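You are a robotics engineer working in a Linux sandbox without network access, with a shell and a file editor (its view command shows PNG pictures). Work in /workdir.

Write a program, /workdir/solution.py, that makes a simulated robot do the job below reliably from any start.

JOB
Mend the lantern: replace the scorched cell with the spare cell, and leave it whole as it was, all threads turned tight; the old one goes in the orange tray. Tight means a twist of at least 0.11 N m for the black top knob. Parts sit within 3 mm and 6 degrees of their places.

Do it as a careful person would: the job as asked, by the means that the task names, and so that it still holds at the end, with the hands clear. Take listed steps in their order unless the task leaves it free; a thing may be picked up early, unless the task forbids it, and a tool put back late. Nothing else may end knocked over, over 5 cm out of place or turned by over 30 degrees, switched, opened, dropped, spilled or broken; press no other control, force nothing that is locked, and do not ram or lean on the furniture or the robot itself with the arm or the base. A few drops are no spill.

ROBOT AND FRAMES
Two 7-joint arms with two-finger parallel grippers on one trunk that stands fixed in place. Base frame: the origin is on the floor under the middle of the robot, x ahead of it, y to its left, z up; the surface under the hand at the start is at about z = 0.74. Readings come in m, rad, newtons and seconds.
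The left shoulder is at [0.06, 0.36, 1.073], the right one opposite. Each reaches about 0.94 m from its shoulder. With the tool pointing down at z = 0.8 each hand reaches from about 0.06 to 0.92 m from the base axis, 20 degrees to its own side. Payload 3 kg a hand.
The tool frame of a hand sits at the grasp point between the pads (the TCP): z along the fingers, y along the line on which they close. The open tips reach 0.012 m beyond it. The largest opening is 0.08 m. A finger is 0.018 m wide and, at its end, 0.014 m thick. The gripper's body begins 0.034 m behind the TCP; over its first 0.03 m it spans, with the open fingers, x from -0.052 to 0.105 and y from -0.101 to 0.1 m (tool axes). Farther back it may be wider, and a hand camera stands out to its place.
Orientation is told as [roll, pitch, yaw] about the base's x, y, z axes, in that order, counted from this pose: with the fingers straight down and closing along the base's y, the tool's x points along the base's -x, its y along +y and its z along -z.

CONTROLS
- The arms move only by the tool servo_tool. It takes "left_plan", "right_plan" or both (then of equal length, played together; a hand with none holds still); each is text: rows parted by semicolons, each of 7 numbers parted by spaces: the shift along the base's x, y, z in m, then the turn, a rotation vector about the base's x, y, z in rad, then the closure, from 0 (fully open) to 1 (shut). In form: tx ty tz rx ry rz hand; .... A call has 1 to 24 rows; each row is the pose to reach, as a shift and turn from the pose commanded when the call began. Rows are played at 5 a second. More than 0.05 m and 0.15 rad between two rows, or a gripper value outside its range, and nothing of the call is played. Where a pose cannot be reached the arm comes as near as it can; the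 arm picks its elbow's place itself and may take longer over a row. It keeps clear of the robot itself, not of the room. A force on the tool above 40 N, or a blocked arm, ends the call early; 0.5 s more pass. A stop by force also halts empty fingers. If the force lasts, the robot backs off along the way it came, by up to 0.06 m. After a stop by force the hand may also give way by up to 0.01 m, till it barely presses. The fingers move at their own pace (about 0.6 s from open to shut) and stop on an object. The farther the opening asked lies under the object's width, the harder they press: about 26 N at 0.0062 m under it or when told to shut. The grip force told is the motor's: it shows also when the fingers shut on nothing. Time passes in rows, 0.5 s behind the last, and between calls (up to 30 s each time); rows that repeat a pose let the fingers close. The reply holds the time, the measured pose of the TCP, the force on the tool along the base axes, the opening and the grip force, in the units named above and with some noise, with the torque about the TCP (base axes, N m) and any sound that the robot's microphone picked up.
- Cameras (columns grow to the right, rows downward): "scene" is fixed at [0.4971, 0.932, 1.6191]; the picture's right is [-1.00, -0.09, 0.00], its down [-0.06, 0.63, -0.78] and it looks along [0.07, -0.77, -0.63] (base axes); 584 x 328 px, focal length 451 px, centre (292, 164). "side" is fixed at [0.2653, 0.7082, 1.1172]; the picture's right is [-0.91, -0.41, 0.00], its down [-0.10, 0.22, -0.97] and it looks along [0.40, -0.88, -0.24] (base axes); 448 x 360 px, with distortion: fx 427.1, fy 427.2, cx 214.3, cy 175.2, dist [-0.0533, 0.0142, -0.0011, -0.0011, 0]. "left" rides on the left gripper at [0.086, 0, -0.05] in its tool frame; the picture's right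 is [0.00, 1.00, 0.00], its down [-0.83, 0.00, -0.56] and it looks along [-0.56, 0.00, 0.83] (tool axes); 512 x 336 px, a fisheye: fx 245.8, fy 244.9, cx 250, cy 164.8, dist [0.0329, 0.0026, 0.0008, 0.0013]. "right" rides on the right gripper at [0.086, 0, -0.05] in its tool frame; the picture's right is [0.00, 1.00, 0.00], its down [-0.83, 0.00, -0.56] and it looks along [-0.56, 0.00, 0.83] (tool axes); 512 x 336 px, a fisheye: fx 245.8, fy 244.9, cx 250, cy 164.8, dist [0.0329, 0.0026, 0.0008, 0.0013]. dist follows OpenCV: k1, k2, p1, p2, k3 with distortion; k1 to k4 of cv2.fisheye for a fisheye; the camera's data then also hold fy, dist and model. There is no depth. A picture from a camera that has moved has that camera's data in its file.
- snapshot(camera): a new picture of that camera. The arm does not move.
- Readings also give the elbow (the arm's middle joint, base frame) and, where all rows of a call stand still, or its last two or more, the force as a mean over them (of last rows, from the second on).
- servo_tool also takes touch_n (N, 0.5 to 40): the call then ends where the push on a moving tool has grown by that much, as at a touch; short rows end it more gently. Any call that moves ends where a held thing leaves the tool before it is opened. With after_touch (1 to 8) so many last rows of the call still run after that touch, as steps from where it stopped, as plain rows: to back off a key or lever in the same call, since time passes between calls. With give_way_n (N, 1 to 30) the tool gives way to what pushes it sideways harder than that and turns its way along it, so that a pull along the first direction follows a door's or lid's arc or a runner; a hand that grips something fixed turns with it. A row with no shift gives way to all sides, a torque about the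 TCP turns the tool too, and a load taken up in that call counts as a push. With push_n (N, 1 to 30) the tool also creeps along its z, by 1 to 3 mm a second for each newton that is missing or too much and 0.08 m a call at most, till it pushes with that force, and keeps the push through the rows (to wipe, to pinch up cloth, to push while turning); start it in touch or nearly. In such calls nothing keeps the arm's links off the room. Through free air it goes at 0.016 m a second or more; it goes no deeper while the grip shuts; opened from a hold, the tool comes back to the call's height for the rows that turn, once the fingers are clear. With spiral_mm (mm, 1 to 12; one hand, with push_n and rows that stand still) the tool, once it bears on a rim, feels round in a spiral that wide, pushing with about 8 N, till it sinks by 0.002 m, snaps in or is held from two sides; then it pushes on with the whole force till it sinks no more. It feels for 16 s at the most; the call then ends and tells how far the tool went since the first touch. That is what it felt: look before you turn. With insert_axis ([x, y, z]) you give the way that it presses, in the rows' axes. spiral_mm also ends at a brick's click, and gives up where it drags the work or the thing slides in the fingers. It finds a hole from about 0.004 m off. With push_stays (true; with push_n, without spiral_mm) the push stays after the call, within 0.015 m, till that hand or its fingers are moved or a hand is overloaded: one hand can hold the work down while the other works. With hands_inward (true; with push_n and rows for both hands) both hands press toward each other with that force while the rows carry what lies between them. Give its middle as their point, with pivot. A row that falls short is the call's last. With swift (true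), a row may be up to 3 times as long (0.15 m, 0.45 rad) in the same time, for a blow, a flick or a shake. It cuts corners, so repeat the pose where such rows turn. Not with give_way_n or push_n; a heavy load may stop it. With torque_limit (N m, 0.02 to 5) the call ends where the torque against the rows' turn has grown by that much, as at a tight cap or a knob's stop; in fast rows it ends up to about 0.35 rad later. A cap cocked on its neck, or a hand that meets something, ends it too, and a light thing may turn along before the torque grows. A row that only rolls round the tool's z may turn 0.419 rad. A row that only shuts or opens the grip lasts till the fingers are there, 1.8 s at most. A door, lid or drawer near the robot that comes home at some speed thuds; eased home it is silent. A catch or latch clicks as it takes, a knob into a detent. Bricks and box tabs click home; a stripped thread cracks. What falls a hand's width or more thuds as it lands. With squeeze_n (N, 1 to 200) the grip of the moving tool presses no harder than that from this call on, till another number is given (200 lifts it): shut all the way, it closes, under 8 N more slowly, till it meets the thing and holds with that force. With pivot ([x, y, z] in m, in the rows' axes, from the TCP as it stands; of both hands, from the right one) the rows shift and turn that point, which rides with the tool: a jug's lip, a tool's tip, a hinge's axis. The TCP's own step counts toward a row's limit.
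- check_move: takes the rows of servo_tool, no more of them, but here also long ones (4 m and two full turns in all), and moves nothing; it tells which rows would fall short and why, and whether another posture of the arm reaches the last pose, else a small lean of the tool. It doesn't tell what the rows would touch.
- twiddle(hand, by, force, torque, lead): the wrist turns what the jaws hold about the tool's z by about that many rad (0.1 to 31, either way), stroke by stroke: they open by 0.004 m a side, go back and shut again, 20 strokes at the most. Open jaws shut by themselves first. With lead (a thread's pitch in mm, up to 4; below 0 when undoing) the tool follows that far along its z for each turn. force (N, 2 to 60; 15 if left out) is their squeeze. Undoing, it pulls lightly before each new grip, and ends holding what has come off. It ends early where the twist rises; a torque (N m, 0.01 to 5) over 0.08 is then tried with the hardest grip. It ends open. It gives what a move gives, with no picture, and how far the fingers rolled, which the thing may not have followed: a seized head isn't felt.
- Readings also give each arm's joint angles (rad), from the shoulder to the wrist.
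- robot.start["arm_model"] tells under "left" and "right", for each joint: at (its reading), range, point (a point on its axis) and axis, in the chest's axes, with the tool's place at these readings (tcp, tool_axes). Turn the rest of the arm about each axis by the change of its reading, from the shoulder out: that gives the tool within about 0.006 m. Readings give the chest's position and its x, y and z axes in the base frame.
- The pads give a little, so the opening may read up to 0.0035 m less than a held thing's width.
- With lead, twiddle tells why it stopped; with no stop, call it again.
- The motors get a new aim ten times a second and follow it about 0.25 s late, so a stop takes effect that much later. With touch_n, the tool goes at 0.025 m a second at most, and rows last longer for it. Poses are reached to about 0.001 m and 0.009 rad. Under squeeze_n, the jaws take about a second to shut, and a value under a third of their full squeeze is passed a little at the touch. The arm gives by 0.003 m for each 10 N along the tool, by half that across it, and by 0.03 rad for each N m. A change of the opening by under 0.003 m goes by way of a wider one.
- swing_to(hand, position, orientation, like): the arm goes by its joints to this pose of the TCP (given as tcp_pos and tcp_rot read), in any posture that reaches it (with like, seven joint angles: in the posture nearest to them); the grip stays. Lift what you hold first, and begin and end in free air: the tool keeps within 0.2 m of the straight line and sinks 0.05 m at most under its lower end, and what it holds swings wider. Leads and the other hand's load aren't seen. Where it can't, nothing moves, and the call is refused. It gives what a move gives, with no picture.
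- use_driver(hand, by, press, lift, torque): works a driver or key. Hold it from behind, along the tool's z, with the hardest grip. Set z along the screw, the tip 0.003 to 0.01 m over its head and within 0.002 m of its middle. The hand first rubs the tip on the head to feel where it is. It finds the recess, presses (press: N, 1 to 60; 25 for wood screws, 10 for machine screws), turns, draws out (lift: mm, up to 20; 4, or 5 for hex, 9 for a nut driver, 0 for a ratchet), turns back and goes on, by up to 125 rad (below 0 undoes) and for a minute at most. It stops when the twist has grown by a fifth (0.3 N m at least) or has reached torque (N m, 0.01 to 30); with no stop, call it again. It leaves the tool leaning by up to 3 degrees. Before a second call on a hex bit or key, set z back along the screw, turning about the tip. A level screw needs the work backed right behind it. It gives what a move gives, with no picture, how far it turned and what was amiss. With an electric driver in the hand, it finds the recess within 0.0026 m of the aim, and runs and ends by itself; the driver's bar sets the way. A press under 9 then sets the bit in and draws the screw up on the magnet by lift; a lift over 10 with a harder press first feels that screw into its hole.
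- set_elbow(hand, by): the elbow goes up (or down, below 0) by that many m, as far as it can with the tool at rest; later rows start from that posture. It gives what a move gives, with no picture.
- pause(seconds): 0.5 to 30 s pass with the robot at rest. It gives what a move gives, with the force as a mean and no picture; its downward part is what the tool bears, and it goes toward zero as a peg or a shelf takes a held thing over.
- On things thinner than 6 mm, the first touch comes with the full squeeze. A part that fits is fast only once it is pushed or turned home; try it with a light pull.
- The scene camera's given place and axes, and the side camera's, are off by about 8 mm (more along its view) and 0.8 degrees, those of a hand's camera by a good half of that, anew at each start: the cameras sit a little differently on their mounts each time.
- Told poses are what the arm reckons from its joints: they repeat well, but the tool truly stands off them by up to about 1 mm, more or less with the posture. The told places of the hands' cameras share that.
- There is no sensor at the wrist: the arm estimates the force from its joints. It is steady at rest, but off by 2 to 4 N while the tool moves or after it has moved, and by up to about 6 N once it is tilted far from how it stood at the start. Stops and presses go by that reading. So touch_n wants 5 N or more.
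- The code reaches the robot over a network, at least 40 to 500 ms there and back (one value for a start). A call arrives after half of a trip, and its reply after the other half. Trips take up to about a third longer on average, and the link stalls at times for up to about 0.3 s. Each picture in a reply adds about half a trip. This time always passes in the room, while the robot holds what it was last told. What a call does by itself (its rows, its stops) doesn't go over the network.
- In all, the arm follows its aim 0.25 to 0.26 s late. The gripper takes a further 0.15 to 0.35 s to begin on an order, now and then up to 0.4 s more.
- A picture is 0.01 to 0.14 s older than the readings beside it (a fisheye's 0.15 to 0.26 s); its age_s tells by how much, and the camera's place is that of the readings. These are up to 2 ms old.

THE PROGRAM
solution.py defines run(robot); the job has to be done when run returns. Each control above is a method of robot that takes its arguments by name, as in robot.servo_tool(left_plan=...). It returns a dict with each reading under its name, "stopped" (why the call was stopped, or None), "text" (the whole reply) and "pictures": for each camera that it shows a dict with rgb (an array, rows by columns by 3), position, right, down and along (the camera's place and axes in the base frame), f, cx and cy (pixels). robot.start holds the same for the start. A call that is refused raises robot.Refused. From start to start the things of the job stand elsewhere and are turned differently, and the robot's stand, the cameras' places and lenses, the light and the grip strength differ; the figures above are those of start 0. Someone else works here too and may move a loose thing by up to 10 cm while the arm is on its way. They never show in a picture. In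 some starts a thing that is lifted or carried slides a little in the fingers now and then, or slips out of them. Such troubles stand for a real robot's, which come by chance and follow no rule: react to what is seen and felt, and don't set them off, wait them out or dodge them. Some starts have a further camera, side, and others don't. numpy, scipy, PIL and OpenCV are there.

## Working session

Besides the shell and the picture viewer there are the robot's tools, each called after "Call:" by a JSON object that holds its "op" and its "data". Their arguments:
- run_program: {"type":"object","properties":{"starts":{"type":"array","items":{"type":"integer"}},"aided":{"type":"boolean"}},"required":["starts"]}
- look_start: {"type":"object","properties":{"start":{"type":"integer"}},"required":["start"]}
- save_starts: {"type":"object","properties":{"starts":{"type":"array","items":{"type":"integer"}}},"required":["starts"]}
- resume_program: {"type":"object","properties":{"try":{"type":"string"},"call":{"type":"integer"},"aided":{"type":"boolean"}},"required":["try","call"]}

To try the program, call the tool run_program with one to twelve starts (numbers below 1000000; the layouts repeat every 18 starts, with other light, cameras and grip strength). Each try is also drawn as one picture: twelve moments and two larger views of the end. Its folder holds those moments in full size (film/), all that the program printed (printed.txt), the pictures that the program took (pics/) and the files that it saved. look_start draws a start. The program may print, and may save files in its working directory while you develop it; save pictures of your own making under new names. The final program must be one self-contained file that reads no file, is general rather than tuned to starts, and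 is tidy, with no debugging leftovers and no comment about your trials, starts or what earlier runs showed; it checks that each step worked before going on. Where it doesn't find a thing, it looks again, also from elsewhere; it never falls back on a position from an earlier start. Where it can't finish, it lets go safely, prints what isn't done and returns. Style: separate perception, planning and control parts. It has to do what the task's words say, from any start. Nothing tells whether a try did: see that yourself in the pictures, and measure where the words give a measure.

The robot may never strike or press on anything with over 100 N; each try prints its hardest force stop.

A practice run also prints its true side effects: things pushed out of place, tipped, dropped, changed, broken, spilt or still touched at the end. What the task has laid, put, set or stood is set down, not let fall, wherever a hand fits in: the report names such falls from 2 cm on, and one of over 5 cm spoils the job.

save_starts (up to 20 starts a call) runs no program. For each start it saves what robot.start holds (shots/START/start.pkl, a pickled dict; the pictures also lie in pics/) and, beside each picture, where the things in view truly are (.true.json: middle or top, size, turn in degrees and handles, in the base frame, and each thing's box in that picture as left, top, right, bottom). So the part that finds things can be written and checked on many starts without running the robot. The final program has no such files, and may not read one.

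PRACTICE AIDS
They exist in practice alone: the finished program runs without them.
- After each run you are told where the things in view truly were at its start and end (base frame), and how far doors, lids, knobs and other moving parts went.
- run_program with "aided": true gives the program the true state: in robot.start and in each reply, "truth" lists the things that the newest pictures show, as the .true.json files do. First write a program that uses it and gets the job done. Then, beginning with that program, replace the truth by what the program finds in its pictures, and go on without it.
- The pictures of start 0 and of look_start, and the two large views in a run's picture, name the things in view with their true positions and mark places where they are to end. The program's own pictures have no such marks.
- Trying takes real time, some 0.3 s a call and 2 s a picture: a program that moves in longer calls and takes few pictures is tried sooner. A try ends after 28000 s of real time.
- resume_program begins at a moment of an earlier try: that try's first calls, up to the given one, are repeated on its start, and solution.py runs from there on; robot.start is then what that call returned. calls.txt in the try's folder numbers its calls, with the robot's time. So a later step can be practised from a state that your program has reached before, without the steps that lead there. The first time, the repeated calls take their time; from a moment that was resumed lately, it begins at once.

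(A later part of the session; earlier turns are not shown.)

View /workdir/v/scene0.png

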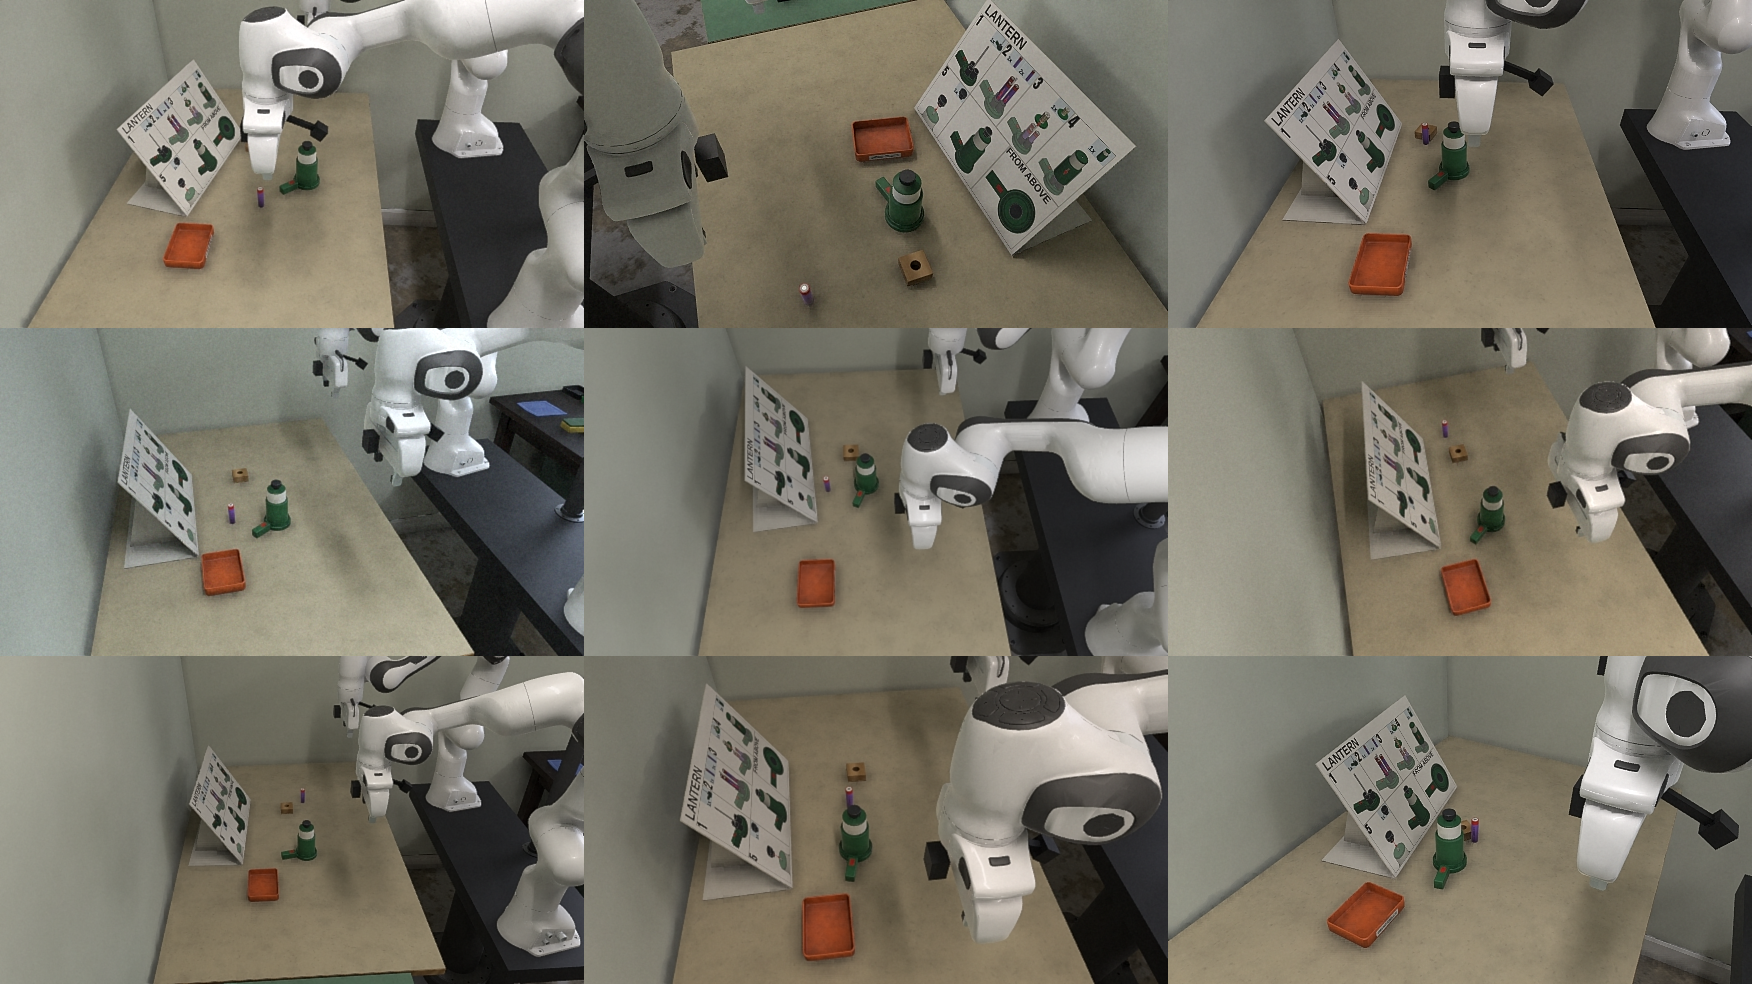

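View /workdir/v/right0.png

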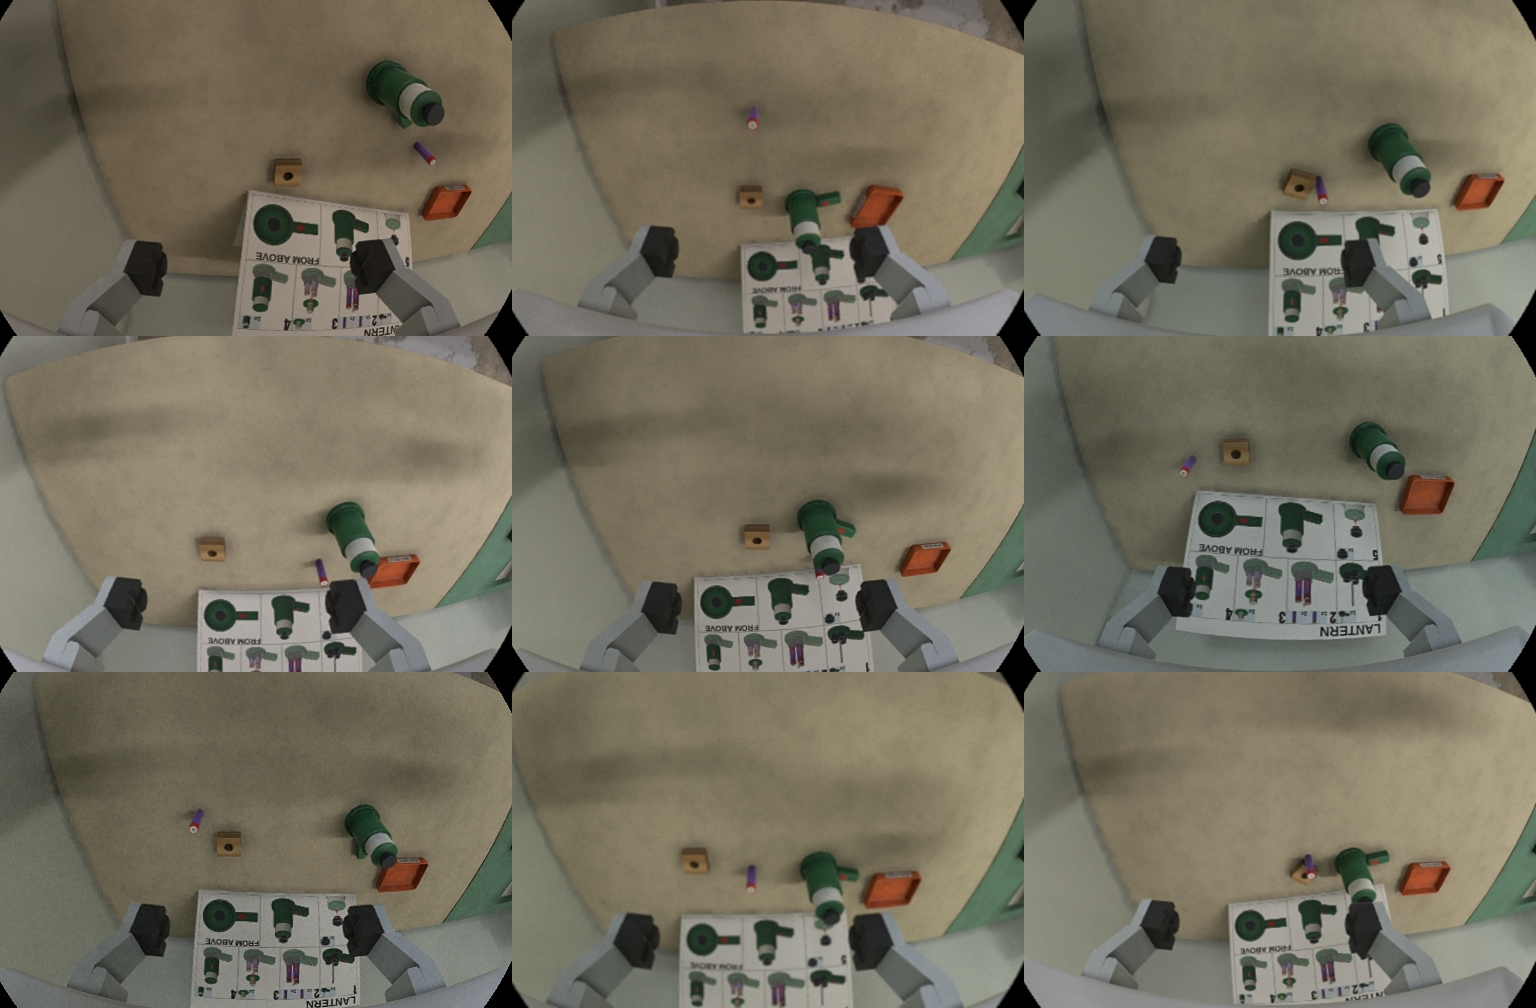

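View /workdir/v/scene1.png

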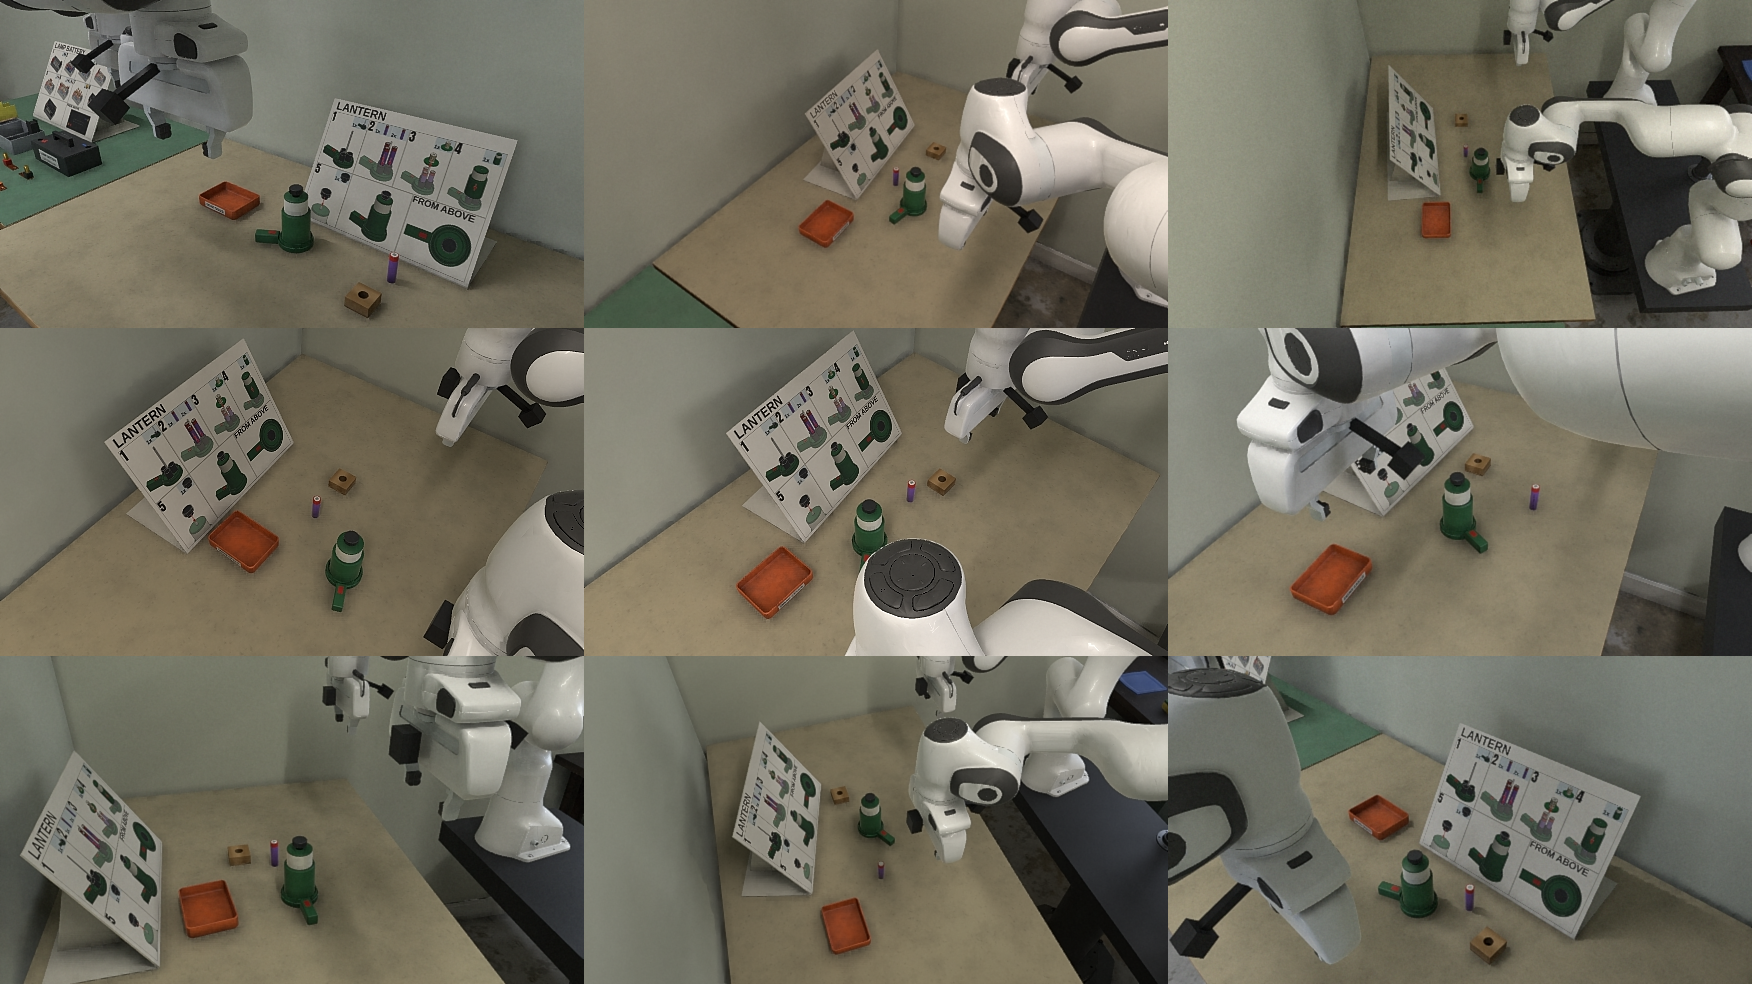

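View /workdir/v/side0.png

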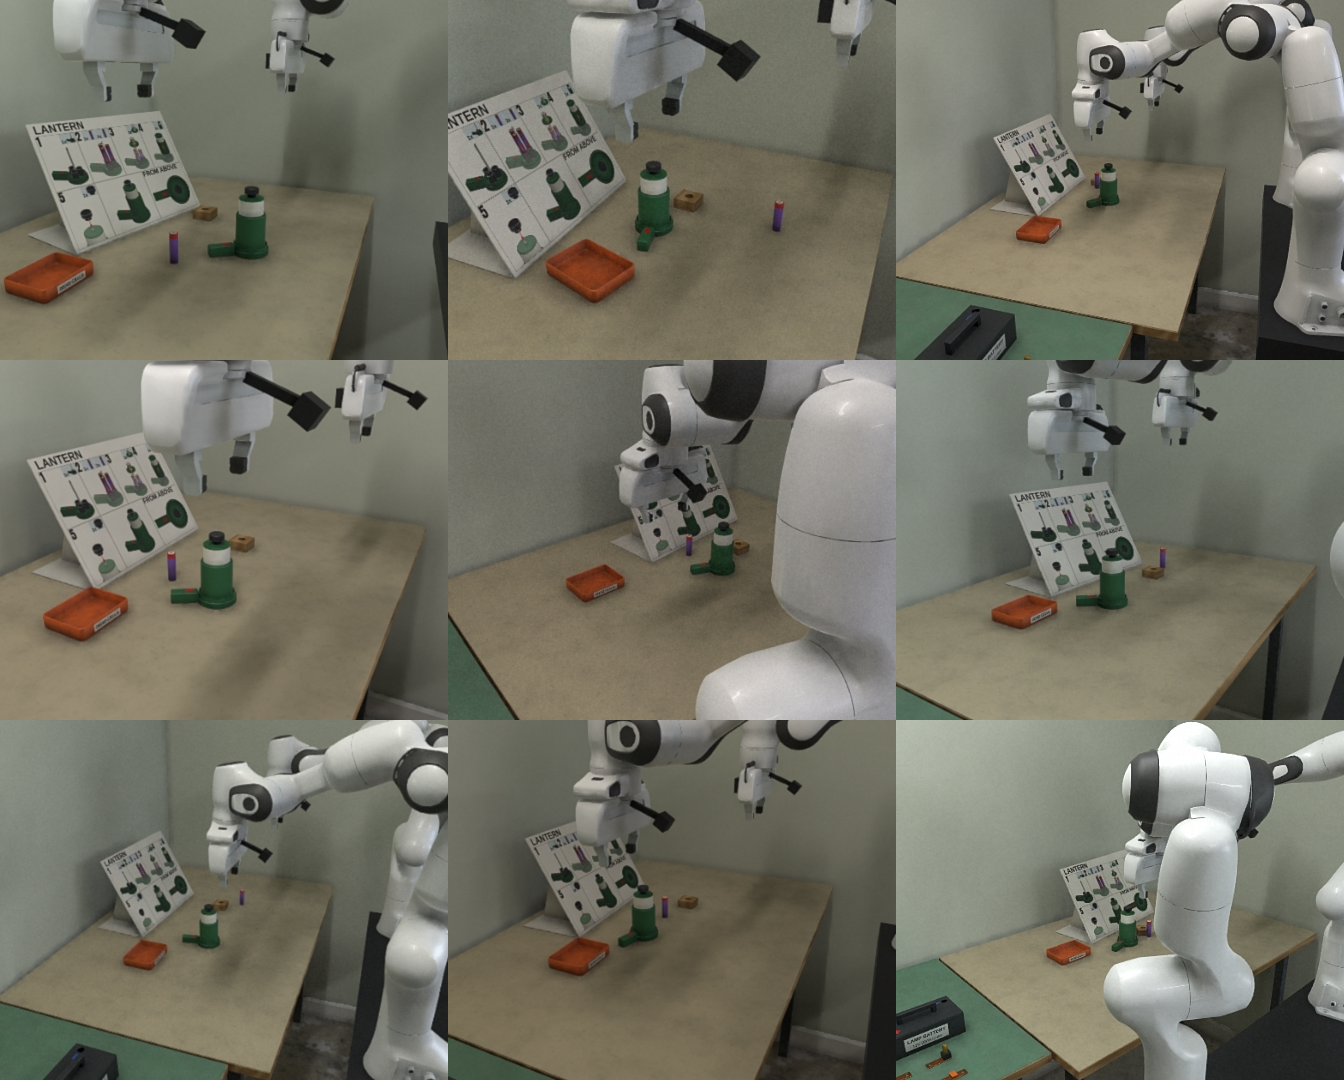

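```bash
cd /workdir; mkdir -p dev; cat > dev/base.py <<'E'
import numpy as np, cv2, pickle, math
from scipy.spatial.transform import Rotation as Rot
R0=np.diag([-1.,1,-1])
class Dev:
    def __init__(s,robot):
        s.r=robot; s.last=robot.start; s.grip={'left':0,'right':0}; s.n=0
        for h in s.grip:
            s.grip[h]=1. if robot.start[h+'_finger_force']>3 else max(0,1-robot.start[h+'_width']/0.08)
    def pos(s,h): return np.array(s.last[h+'_tcp_pos'],float)
    def rot(s,h): return Rot.from_euler('xyz',s.last[h+'_tcp_rot'])
    def call(s,name,quiet=False,**k):
        o=getattr(s.r,name)(**k)
        if 'left_tcp_pos' in o: s.last=o
        if not quiet: print('>>',name,{a:(b if len(str(b))<80 else str(b)[-80:]) for a,b in k.items()},'\n',s.brief(o))
        return o
    def brief(s,o):
        return ' | '.join(l for l in o['text'].split('\n') if not any(w in l for w in ('chest','elbow','truth')))
    def move(s,h,p=None,rpy=None,g=None,step=0.04,astep=0.14,hold=0,quiet=False,**k):
        p0=s.pos(h); r0=s.rot(h)
        d=np.zeros(3) if p is None else np.array(p)-p0
        if rpy is None: rv=np.zeros(3)
        else:
            r1=rpy if isinstance(rpy,Rot) else Rot.from_euler('xyz',rpy)
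            rv=(r1*r0.inv()).as_rotvec()
        if g is not None: s.grip[h]=g
        n=max(1,int(np.ceil(max(np.linalg.norm(d)/step,np.linalg.norm(rv)/astep))))
        if n+hold>24:
            f=(24-hold)/n*0.99
            s.move(h,p0+d*f,Rot.from_rotvec(rv*f)*r0,g,step,astep,0,quiet,**k)
            if s.last['stopped']: return s.last
            return s.move(h,p0+d,Rot.from_rotvec(rv)*r0,g,step,astep,hold,quiet,**k)
        rows=[np.r_[d*i/n,rv*i/n,s.grip[h]] for i in range(1,n+1)]
        rows+= [rows[-1]]*hold
        return s.call('servo_tool',quiet=quiet,**{h+'_plan':';'.join(' '.join('%.5f'%v for v in r) for r in rows)},**k)
    def rel(s,h,d,rv=(0,0,0),g=None,n=1,hold=0,quiet=False,**k):
        if g is not None: s.grip[h]=g
        d=np.array(d,float); rv=np.array(rv,float)
        rows=[np.r_[d*i/n,rv*i/n,s.grip[h]] for i in range(1,n+1)]
        rows+= [rows[-1]]*hold
        return s.call('servo_tool',quiet=quiet,**{h+'_plan':';'.join(' '.join('%.5f'%v for v in r) for r in rows)},**k)
    def snap(s,cam,name=None):
        o=s.r.snapshot(camera=cam)
        p=o['pictures'][cam]
        s.n+=1
        name=name or 's%02d'%s.n
        cv2.imwrite(f'{name}_{cam}.png',p['rgb'][...,::-1])
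        pickle.dump((p,{k:v for k,v in o.items() if k!='pictures'}),open(f'{name}_{cam}.pkl','wb'))
        return p
    def truth(s,o=None):
        o=o or s.last
        t=o['truth']
        if isinstance(t,dict): t=t['things']
        return {a['name']:a for a in t}
E
cat > dev/e1.py <<'E'
def run(robot):
    d=Dev(robot)
    print(robot.start.keys()); print(robot.start['truth'])
    for i,(y,x,z) in enumerate([(-0.17,0.90,0.98),(-0.27,0.89,0.98),(-0.37,0.88,0.98),(-0.17,0.83,0.88),(-0.27,0.82,0.88),(-0.37,0.81,0.88)]):
        if i==3: d.move('right',[0.82,-0.37,0.98]); d.move('right',[0.82,-0.25,0.98])
        if i==3: y=-0.25
        o=d.move('right',[x,y,z],[0,-0.35,0],g=0)
        print(o.keys(), o['pictures'].keys())
        d.snap('right')
    d.move('right',[0.75,-0.3,1.0],[0,0,0])
    d.move('right',[0.704,-0.11,0.95],[0,0,0]); d.snap('right')
    d.move('right',[0.66,-0.11,0.92],[0,0,0]); d.snap('right')
    d.move('right',[0.76,-0.11,0.95],[0,0.5,0]); d.snap('right')
E
cat dev/base.py dev/e1.py > solution.py
```

```text
(no output)
```

Call:
{"op": "run_program", "data": {"starts": [5], "aided": true}}

```text
start 5: the program ran to its end; ended at 22 s after 21 calls; force stops 0; side effects: none; picture: runs/002_start5/film.png
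truly, at the start (base frame, m): green lantern foot middle [0.724, -0.094, 0.806], turned -141.0 degrees; spare cell middle [0.748, -0.474, 0.772], turned 117.0 degrees; lantern hood middle [0.704, -0.11, 0.809], turned -141.0 degrees; black top knob middle [0.704, -0.11, 0.874], turned -141.0 degrees; scrap top [0.83, 0.074, 0.744], turned -90.0 degrees; orange tray middle [0.83, 0.074, 0.754], turned -90.0 degrees; spare cell stand middle [0.73, -0.376, 0.752], turned -90.0 degrees; lantern leaflet middle [0.938, -0.276, 0.873], turned -95.0 degrees
truly, at the end (base frame, m): green lantern foot middle [0.724, -0.094, 0.806], turned -141.0 degrees; spare cell middle [0.748, -0.474, 0.772], turned 117.0 degrees; lantern hood middle [0.704, -0.11, 0.809], turned -141.0 degrees; black top knob middle [0.704, -0.11, 0.874], turned -141.0 degrees; scrap top [0.83, 0.074, 0.744], turned -90.0 degrees; lantern leaflet middle [0.938, -0.276, 0.873], turned -95.0 degrees; orange tray middle [0.83, 0.074, 0.754], turned -90.0 degrees; spare cell stand middle [0.73, -0.376, 0.752], turned -90.0 degrees
8 | right_finger_force: 0.2 | right_joint angles: [0.0, 0.508, 0.106, 1.543, -0.054, 1.091, 0.119] | right joints allow a turn about the tool's z of: [2.094, -4.014]
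>> servo_tool {'right_plan': '167 -0.00000 0.00000;-0.04610 0.18950 -0.04920 -0.00400 0.00200 -0.00000 0.00000'} 
 t: 18.7 | left_tcp_pos: [0.6311, 0.1331, 1.0946] | left_tcp_rot: [0.0, 0.002, 0.002] | left_wrist_force: [-0.7, -0.7, 0.3] | left_ft_torque: [0.14, -0.02, 0.2] | left_width: 0.08 | left_finger_force: 0.0 | left_joint angles: [0.302, 0.187, 0.08, 1.766, -0.016, 1.19, 0.389] | right_tcp_pos: [0.7035, -0.1107, 0.9498] | right_tcp_rot: [-0.007, 0.005, -0.001] | right_wrist_force: [0.0, -1.2, 0.3] | right_ft_torque: [0.13, -0.17, 0.06] | right_width: 0.08 | right_finger_force: 0.1 | right_joint angles: [0.241, 0.562, 0.157, 1.592, -0.106, 1.004, 0.435] | right joints allow a turn about the tool's z of: [1.745, -4.363]
>> servo_tool {'right_plan': '00250 0.00049 0.00000;-0.04350 0.00070 -0.02980 0.00700 -0.00500 0.00098 0.00000'} 
 t: 20.0 | left_tcp_pos: [0.6311, 0.1332, 1.0946] | left_tcp_rot: [0.0, 0.002, 0.002] | left_wrist_force: [-2.3, 0.1, -0.4] | left_ft_torque: [0.03, -0.18, 0.27] | left_width: 0.08 | left_finger_force: 0.1 | left_joint angles: [0.302, 0.187, 0.08, 1.766, -0.016, 1.19, 0.389] | right_tcp_pos: [0.6599, -0.1096, 0.9212] | right_tcp_rot: [0.004, 0.0, -0.002] | right_wrist_force: [0.3, -0.4, -0.2] | right_ft_torque: [0.15, -0.09, 0.15] | right_width: 0.08 | right_finger_force: 0.1 | right_joint angles: [0.243, 0.478, 0.168, 1.81, -0.098, 0.859, 0.457] | right joints allow a turn about the tool's z of: [1.745, -4.538]
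>> servo_tool {'right_plan': '.37500 0.00222 0.00000;0.10010 -0.00040 0.02880 -0.00342 0.50000 0.00296 0.00000'} 
 t: 22.1 | left_tcp_pos: [0.6311, 0.1331, 1.0947] | left_tcp_rot: [0.0, 0.0, 0.002] | left_wrist_force: [-2.0, 0.4, 0.5] | left_ft_torque: [-0.03, -0.02, -0.01] | left_width: 0.08 | left_finger_force: 0.1 | left_joint angles: [0.302, 0.187, 0.08, 1.766, -0.016, 1.189, 0.389] | right_tcp_pos: [0.7373, -0.1099, 0.9425] | right_tcp_rot: [0.004, 0.384, 0.002] | right_wrist_force: [-0.7, -1.0, 1.0] | right_ft_torque: [0.12, -0.19, 0.09] | right_width: 0.08 | right_finger_force: 0.1 | right_joint angles: [0.262, 1.15, 0.171, 0.541, -0.021, 1.817, 0.358] | right hand out of reach, approached as far as the arm can: row 4 (row 4: the arm is stretched; short by 0.024 m and 0.122 rad) | right joints allow a turn about the tool's z of: [1.745, -4.014]
```

```bash
cd /workdir; ls -R runs/002_start5 | head -80; head -c 3500 runs/002_start5/printed.txt; cat > mont.py <<'E'
import sys,cv2,numpy as np
out,cols,scale=sys.argv[1],int(sys.argv[2]),float(sys.argv[3])
ims=[cv2.imread(f) for f in sys.argv[4:]]
ims=[cv2.resize(i,None,fx=scale,fy=scale,interpolation=cv2.INTER_CUBIC) for i in ims]
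h=max(i.shape[0] for i in ims); w=max(i.shape[1] for i in ims)
rows=(len(ims)+cols-1)//cols
M=np.zeros((rows*h,cols*w,3),np.uint8)
for k,i in enumerate(ims):
    M[k//cols*h:k//cols*h+i.shape[0],k%cols*w:k%cols*w+i.shape[1]]=i
    cv2.putText(M,sys.argv[4+k].split('/')[-1][:-4],(k%cols*w+30,k//cols*h+14),0,0.45,(0,255,255),1)
cv2.imwrite(out,M)
E
python3 mont.py v/a.png 2 1.7 runs/002_start5/s0[1-6]*.png;  python3 mont.py v/b.png 2 1.5 runs/002_start5/s0[7-9]*.png
```

```text
runs/002_start5:
calls.txt
film
film.png
pics
printed.txt
s01_right.pkl
s01_right.png
s02_right.pkl
s02_right.png
s03_right.pkl
s03_right.png
s04_right.pkl
s04_right.png
s05_right.pkl
s05_right.png
s06_right.pkl
s06_right.png
s07_right.pkl
s07_right.png
s08_right.pkl
s08_right.png
s09_right.pkl
s09_right.png
solution.py

runs/002_start5/film:
00_0s.png
01_0s.png
02_7s.png
03_7s.png
04_7s.png
05_12s.png
06_12s.png
07_19s.png
08_19s.png
09_19s.png
10_22s.png
11_22s.png

runs/002_start5/pics:
000_left.json
000_left.png
000_right.json
000_right.png
000_scene.json
000_scene.png
000_side.json
000_side.png
002_right.json
002_right.png
004_right.json
004_right.png
007_right.json
007_right.png
012_right.json
012_right.png
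014_right.json
014_right.png
016_right.json
016_right.png
020_right.json
020_right.png
022_right.json
022_right.png
024_right.json
024_right.png
dict_keys(['stopped', 'text', 't', 'left_tcp_pos', 'left_tcp_rot', 'left_wrist_force', 'left_ft_torque', 'left_width', 'left_finger_force', 'left_joint angles', 'left_elbow', 'right_tcp_pos', 'right_tcp_rot', 'right_wrist_force', 'right_ft_torque', 'right_width', 'right_finger_force', 'right_joint angles', 'right_elbow', 'chest position', 'chest axes', 'truth', 'pictures', 'arm_model'])
[{'name': 'green lantern foot', 'centre': [0.724, -0.094, 0.806], 'size': [0.132, 0.08, 0.132], 'yaw': -141.0, 'tilt': 0, 'foot_top_z': [0.74, 0.871]}, {'name': 'spare cell', 'centre': [0.748, -0.474, 0.772], 'size': [0.018, 0.018, 0.065], 'yaw': 117.0, 'tilt': 0, 'foot_top_z': [0.74, 0.805]}, {'name': 'lantern hood', 'centre': [0.704, -0.11, 0.809], 'size': [0.064, 0.064, 0.11], 'yaw': -141.0, 'tilt': 0, 'foot_top_z': [0.754, 0.864]}, {'name': 'black top knob', 'centre': [0.704, -0.11, 0.874], 'size': [0.029, 0.029, 0.02], 'yaw': -141.0, 'tilt': 0, 'foot_top_z': [0.864, 0.884]}, {'name': 'scrap', 'top': [0.83, 0.074, 0.744], 'size': [0.124, 0.094], 'yaw': -90.0}, {'name': 'orange tray', 'centre': [0.83, 0.074, 0.754], 'size': [0.13, 0.1, 0.028], 'yaw': -90.0, 'tilt': 0, 'foot_top_z': [0.74, 0.768]}, {'name': 'spare cell stand', 'centre': [0.73, -0.376, 0.752], 'size': [0.05, 0.05, 0.024], 'yaw': -90.0, 'tilt': 0, 'foot_top_z': [0.74, 0.764]}, {'name': 'lantern leaflet', 'centre': [0.938, -0.276, 0.873], 'size': [0.42, 0.193, 0.265], 'yaw': -95.0, 'tilt': 0, 'foot_top_z': [0.74, 1.005]}]
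>> servo_tool {'right_plan': '31111 0.00176 0.00000;0.27110 0.13060 -0.16630 -0.00035 -0.35000 0.00198 0.00000'} 
 t: 2.8 | left_tcp_pos: [0.631, 0.1335, 1.0947] | left_tcp_rot: [0.0, 0.0, 0.002] | left_wrist_force: [-1.0, 0.2, 0.2] | left_ft_torque: [-0.07, 0.08, 0.07] | left_width: 0.08 | left_finger_force: 0.2 | left_joint angles: [0.304, 0.187, 0.08, 1.768, -0.016, 1.189, 0.389] | right_tcp_pos: [0.9002, -0.1701, 0.9798] | right_tcp_rot: [0.002, -0.345, -0.003] | right_wrist_force: [0.8, -0.2, 0.1] | right_ft_torque: [-0.14, 0.03, -0.01] | right_width: 0.08 | right_finger_force: 0.0 | right_joint angles: [0.222, 1.079, 0.035, 0.716, -0.127, 1.016, 0.284] | right joints allow a turn about the tool's z of: [1.92, -4.014]
dict_keys(['stopped', 'text', 't', 'left_tcp_pos', 'left_tcp_rot', 'left_wrist_force', 'left_ft_torque', 'left_width', 'left_finger_force', 'left_joint angles', 'left_elbow', 'right_tcp_pos', 'right_tcp_rot', 'right_wrist_force', 'right_ft_torque', 'right_width', 'right_finger_force', 'right_joint angles', 'right_elbow', "right joints allow a turn about the tool's z of", 'chest position', 'chest axes', 'truth', 'pictures']) dict_keys([])
>> servo_tool {'right_plan': '0333 0.00155 0.00000;-0.01020 -0.09990 0.00020 -0.00189 -0.00500 0.00232 0.00000'} 
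 t: 4.5 | left_tcp_pos: [0.6311, 0.1332, 1.0946] | left_tcp_rot: [0.0, 0.002, 0.0] | left_wrist_force: [-1.7, 0.0, 0.1] | left_ft_torque: [-0.12, -0.16, 0.07] | left_width: 0.08 | left_finger_force: 0.0 | left_joint angles: [0.302, 0.187, 0.08, 1.768, -0.016, 1.189, 0.389] | right_tcp_pos: [0.8894, -0.2703, 0.9806] | right_tcp_rot: [0.0, -0.354, -0.002] | right_wrist_force: [1.4, -0.4, -0.2] | right_ft_torque: [-0.11, 0.1, 0.09] | right_width: 0.08 | right_finger_force: 0.1 | right_joint angles: [0.086, 0.866, 0.047, 1.098, -0.101, 0.829, 0.166] | right joints allow a turn about the tool's z of: [2.094, -4.014]
dict_keys(['stopped', 'text', 't', 'left_tcp_pos', 'left_tcp_rot', 'left_wrist_force', 'left_ft_t
```

View /workdir/v/a.png

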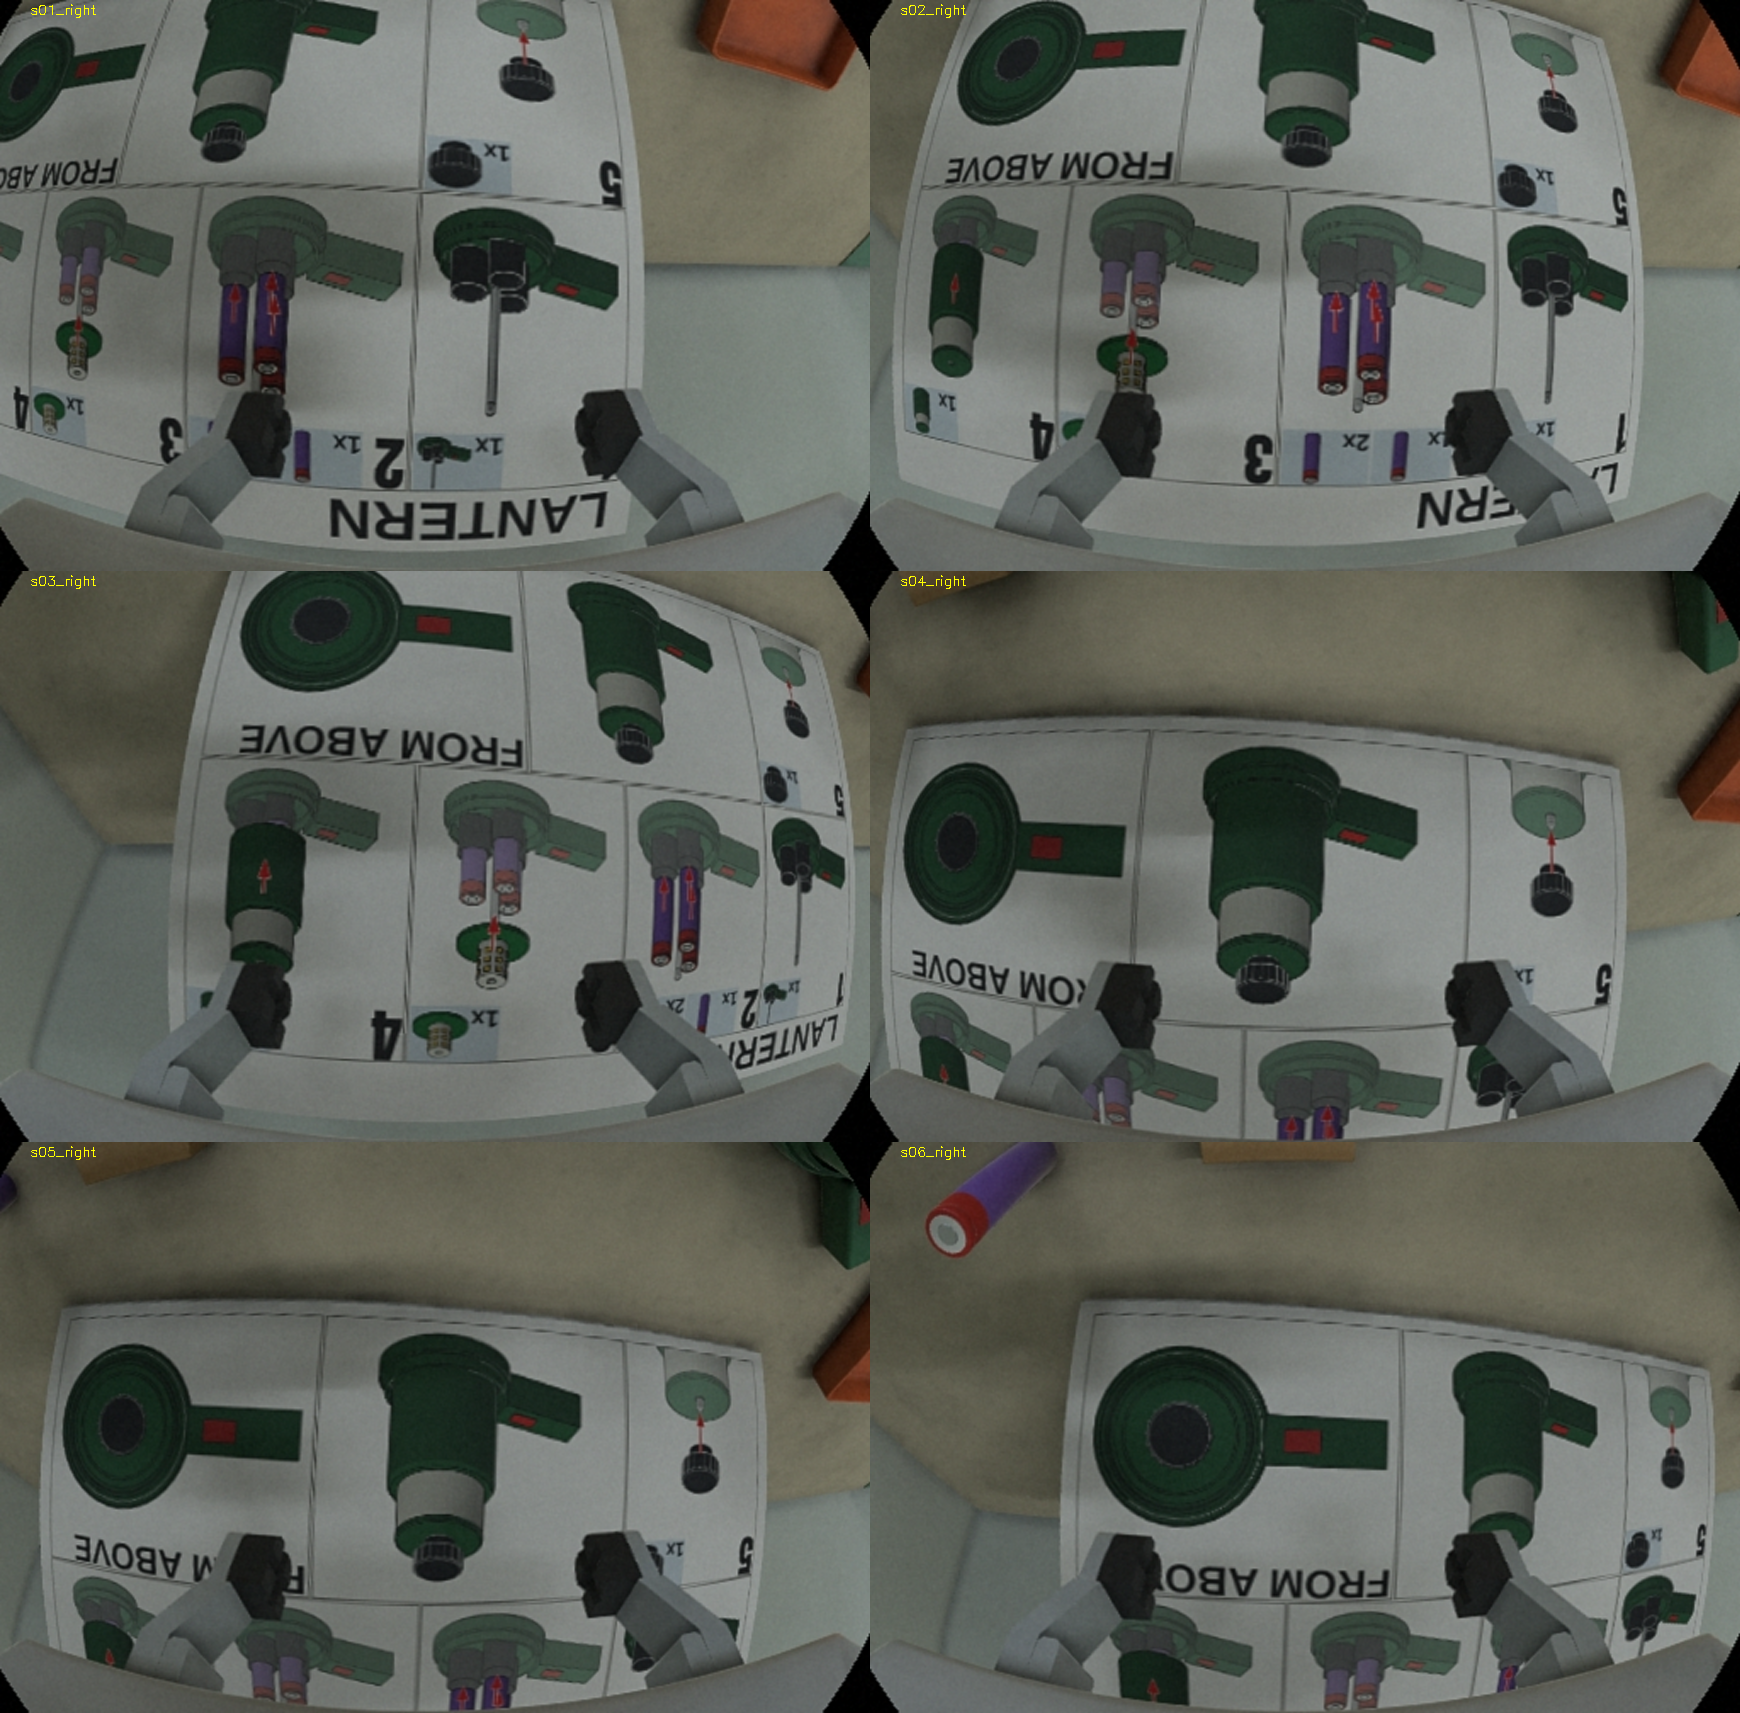

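View /workdir/v/b.png

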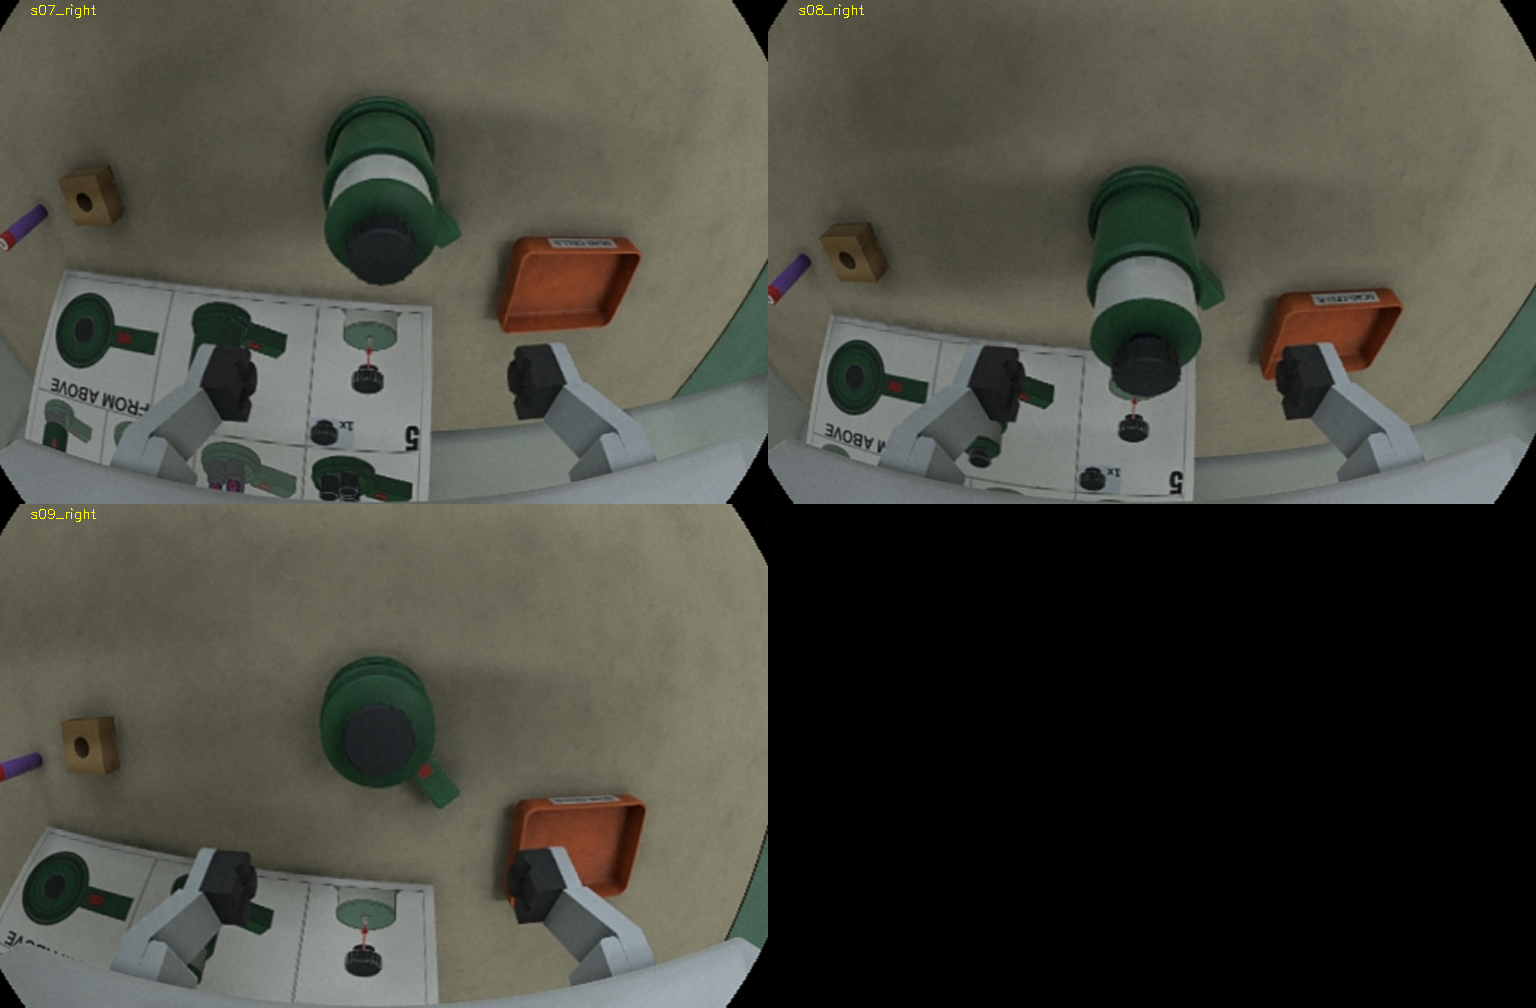

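View /workdir/runs/002_start5/film.png

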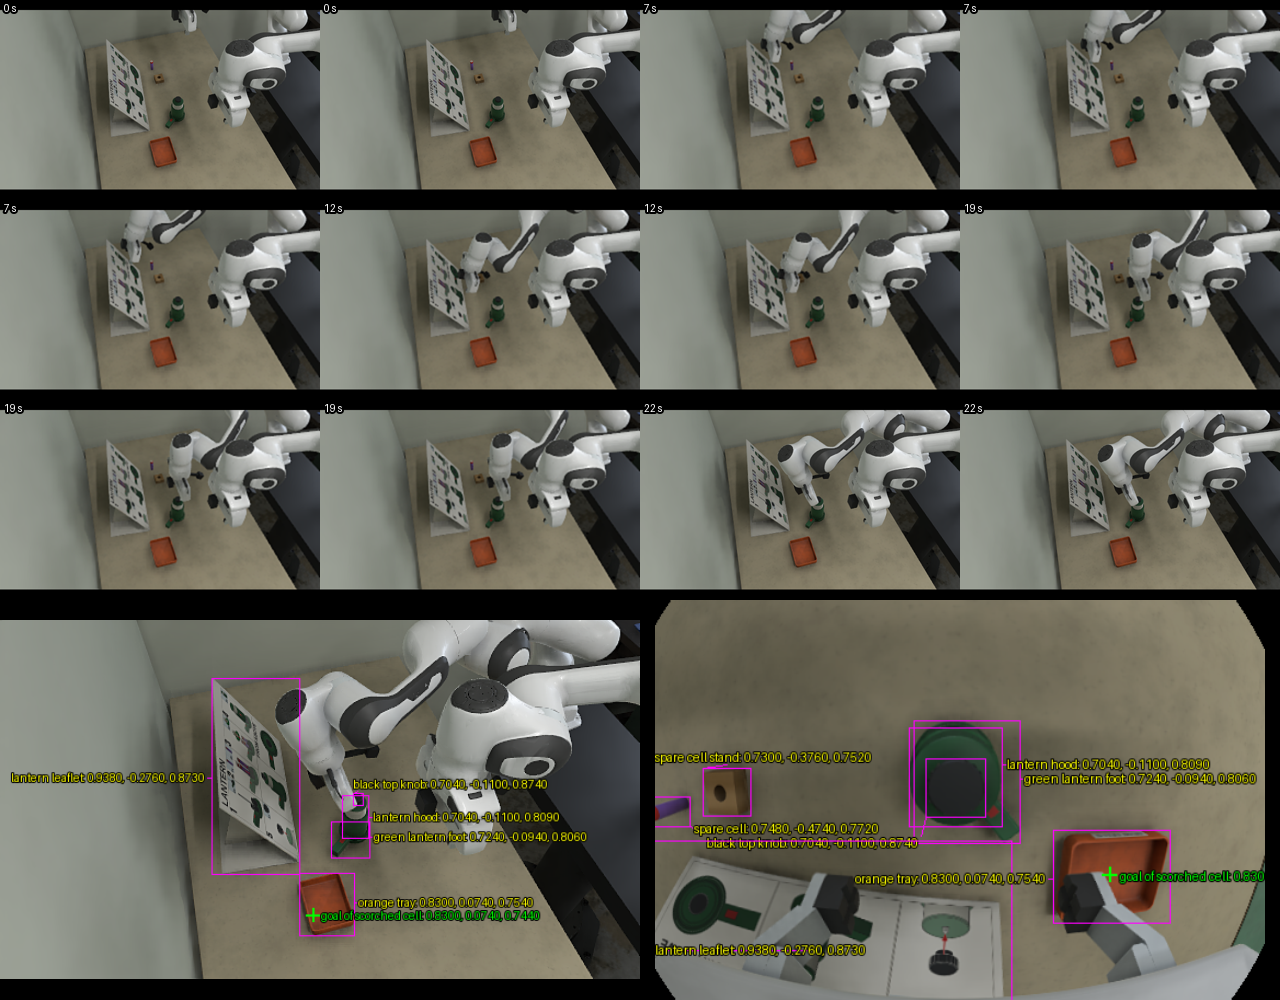

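```bash
cd /workdir; python3 - <<'E'
import re
s=open('dev/base.py').read()
s=s.replace("""        return ' | '.join(l for l in o['text'].split('\\n') if not any(w in l for w in ('chest','elbow','truth')))""",
"""        skip=('chest','elbow','truth','joint angles')+tuple(h+'_' for h in ('left','right') if h not in s.show)
        return ' | '.join(l.replace('right_','r_').replace('left_','l_') for l in o['text'].split('\\n') if not any(w in l for w in skip))""")
s=s.replace("s.n=0","s.n=0; s.show=['right']")
s=s.replace("str(b)[-80:]","str(b).split(';')[-1]")
s=s.replace("        s.n+=1\n","        s.n+=1; s.tr=o\n")
s+='''
    def tell(s,cam='scene',name=None):
        s.snap(cam,name)
        print('   TRUTH',[(n,a.get('centre'),a['yaw'],a.get('tilt')) for n,a in s.truth(s.tr).items() if not any(w in n for w in ('scrap','stand','leaflet','tray'))])
'''
open('dev/base.py','w').write(s)
E
cat > dev/e2.py <<'E'
def run(robot):
    d=Dev(robot)
    T=d.truth(robot.start)
    k=np.array(T['black top knob']['centre'])
    d.move('left',[0.5,0.35,1.1],[0,0,0])
    d.move('right',k+[0,0,0.06],[0,0,0],g=0.4)
    d.move('right',k+[0,0,0.005],[0,0,0],step=0.02)
    d.move('right',k+[0,0,0.005],[0,0,0])
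    d.tell('right')
    d.rel('right',[0,0,0],g=1)
    d.tell('right')
    d.rel('right',[0,0,0],n=3,push_n=20)
    d.tell('right')
    d.rel('right',[0,0,0],[0,0,0.5],n=10,push_n=20)
    d.tell('right')
    d.rel('right',[0,0,0],[0,0,0.5],n=10,push_n=20)
    d.tell('right')
    d.rel('right',[0,0,0],g=0.4)
    d.tell('right')
E
cat dev/base.py dev/e2.py > solution.py
```

```text
(no output)
```

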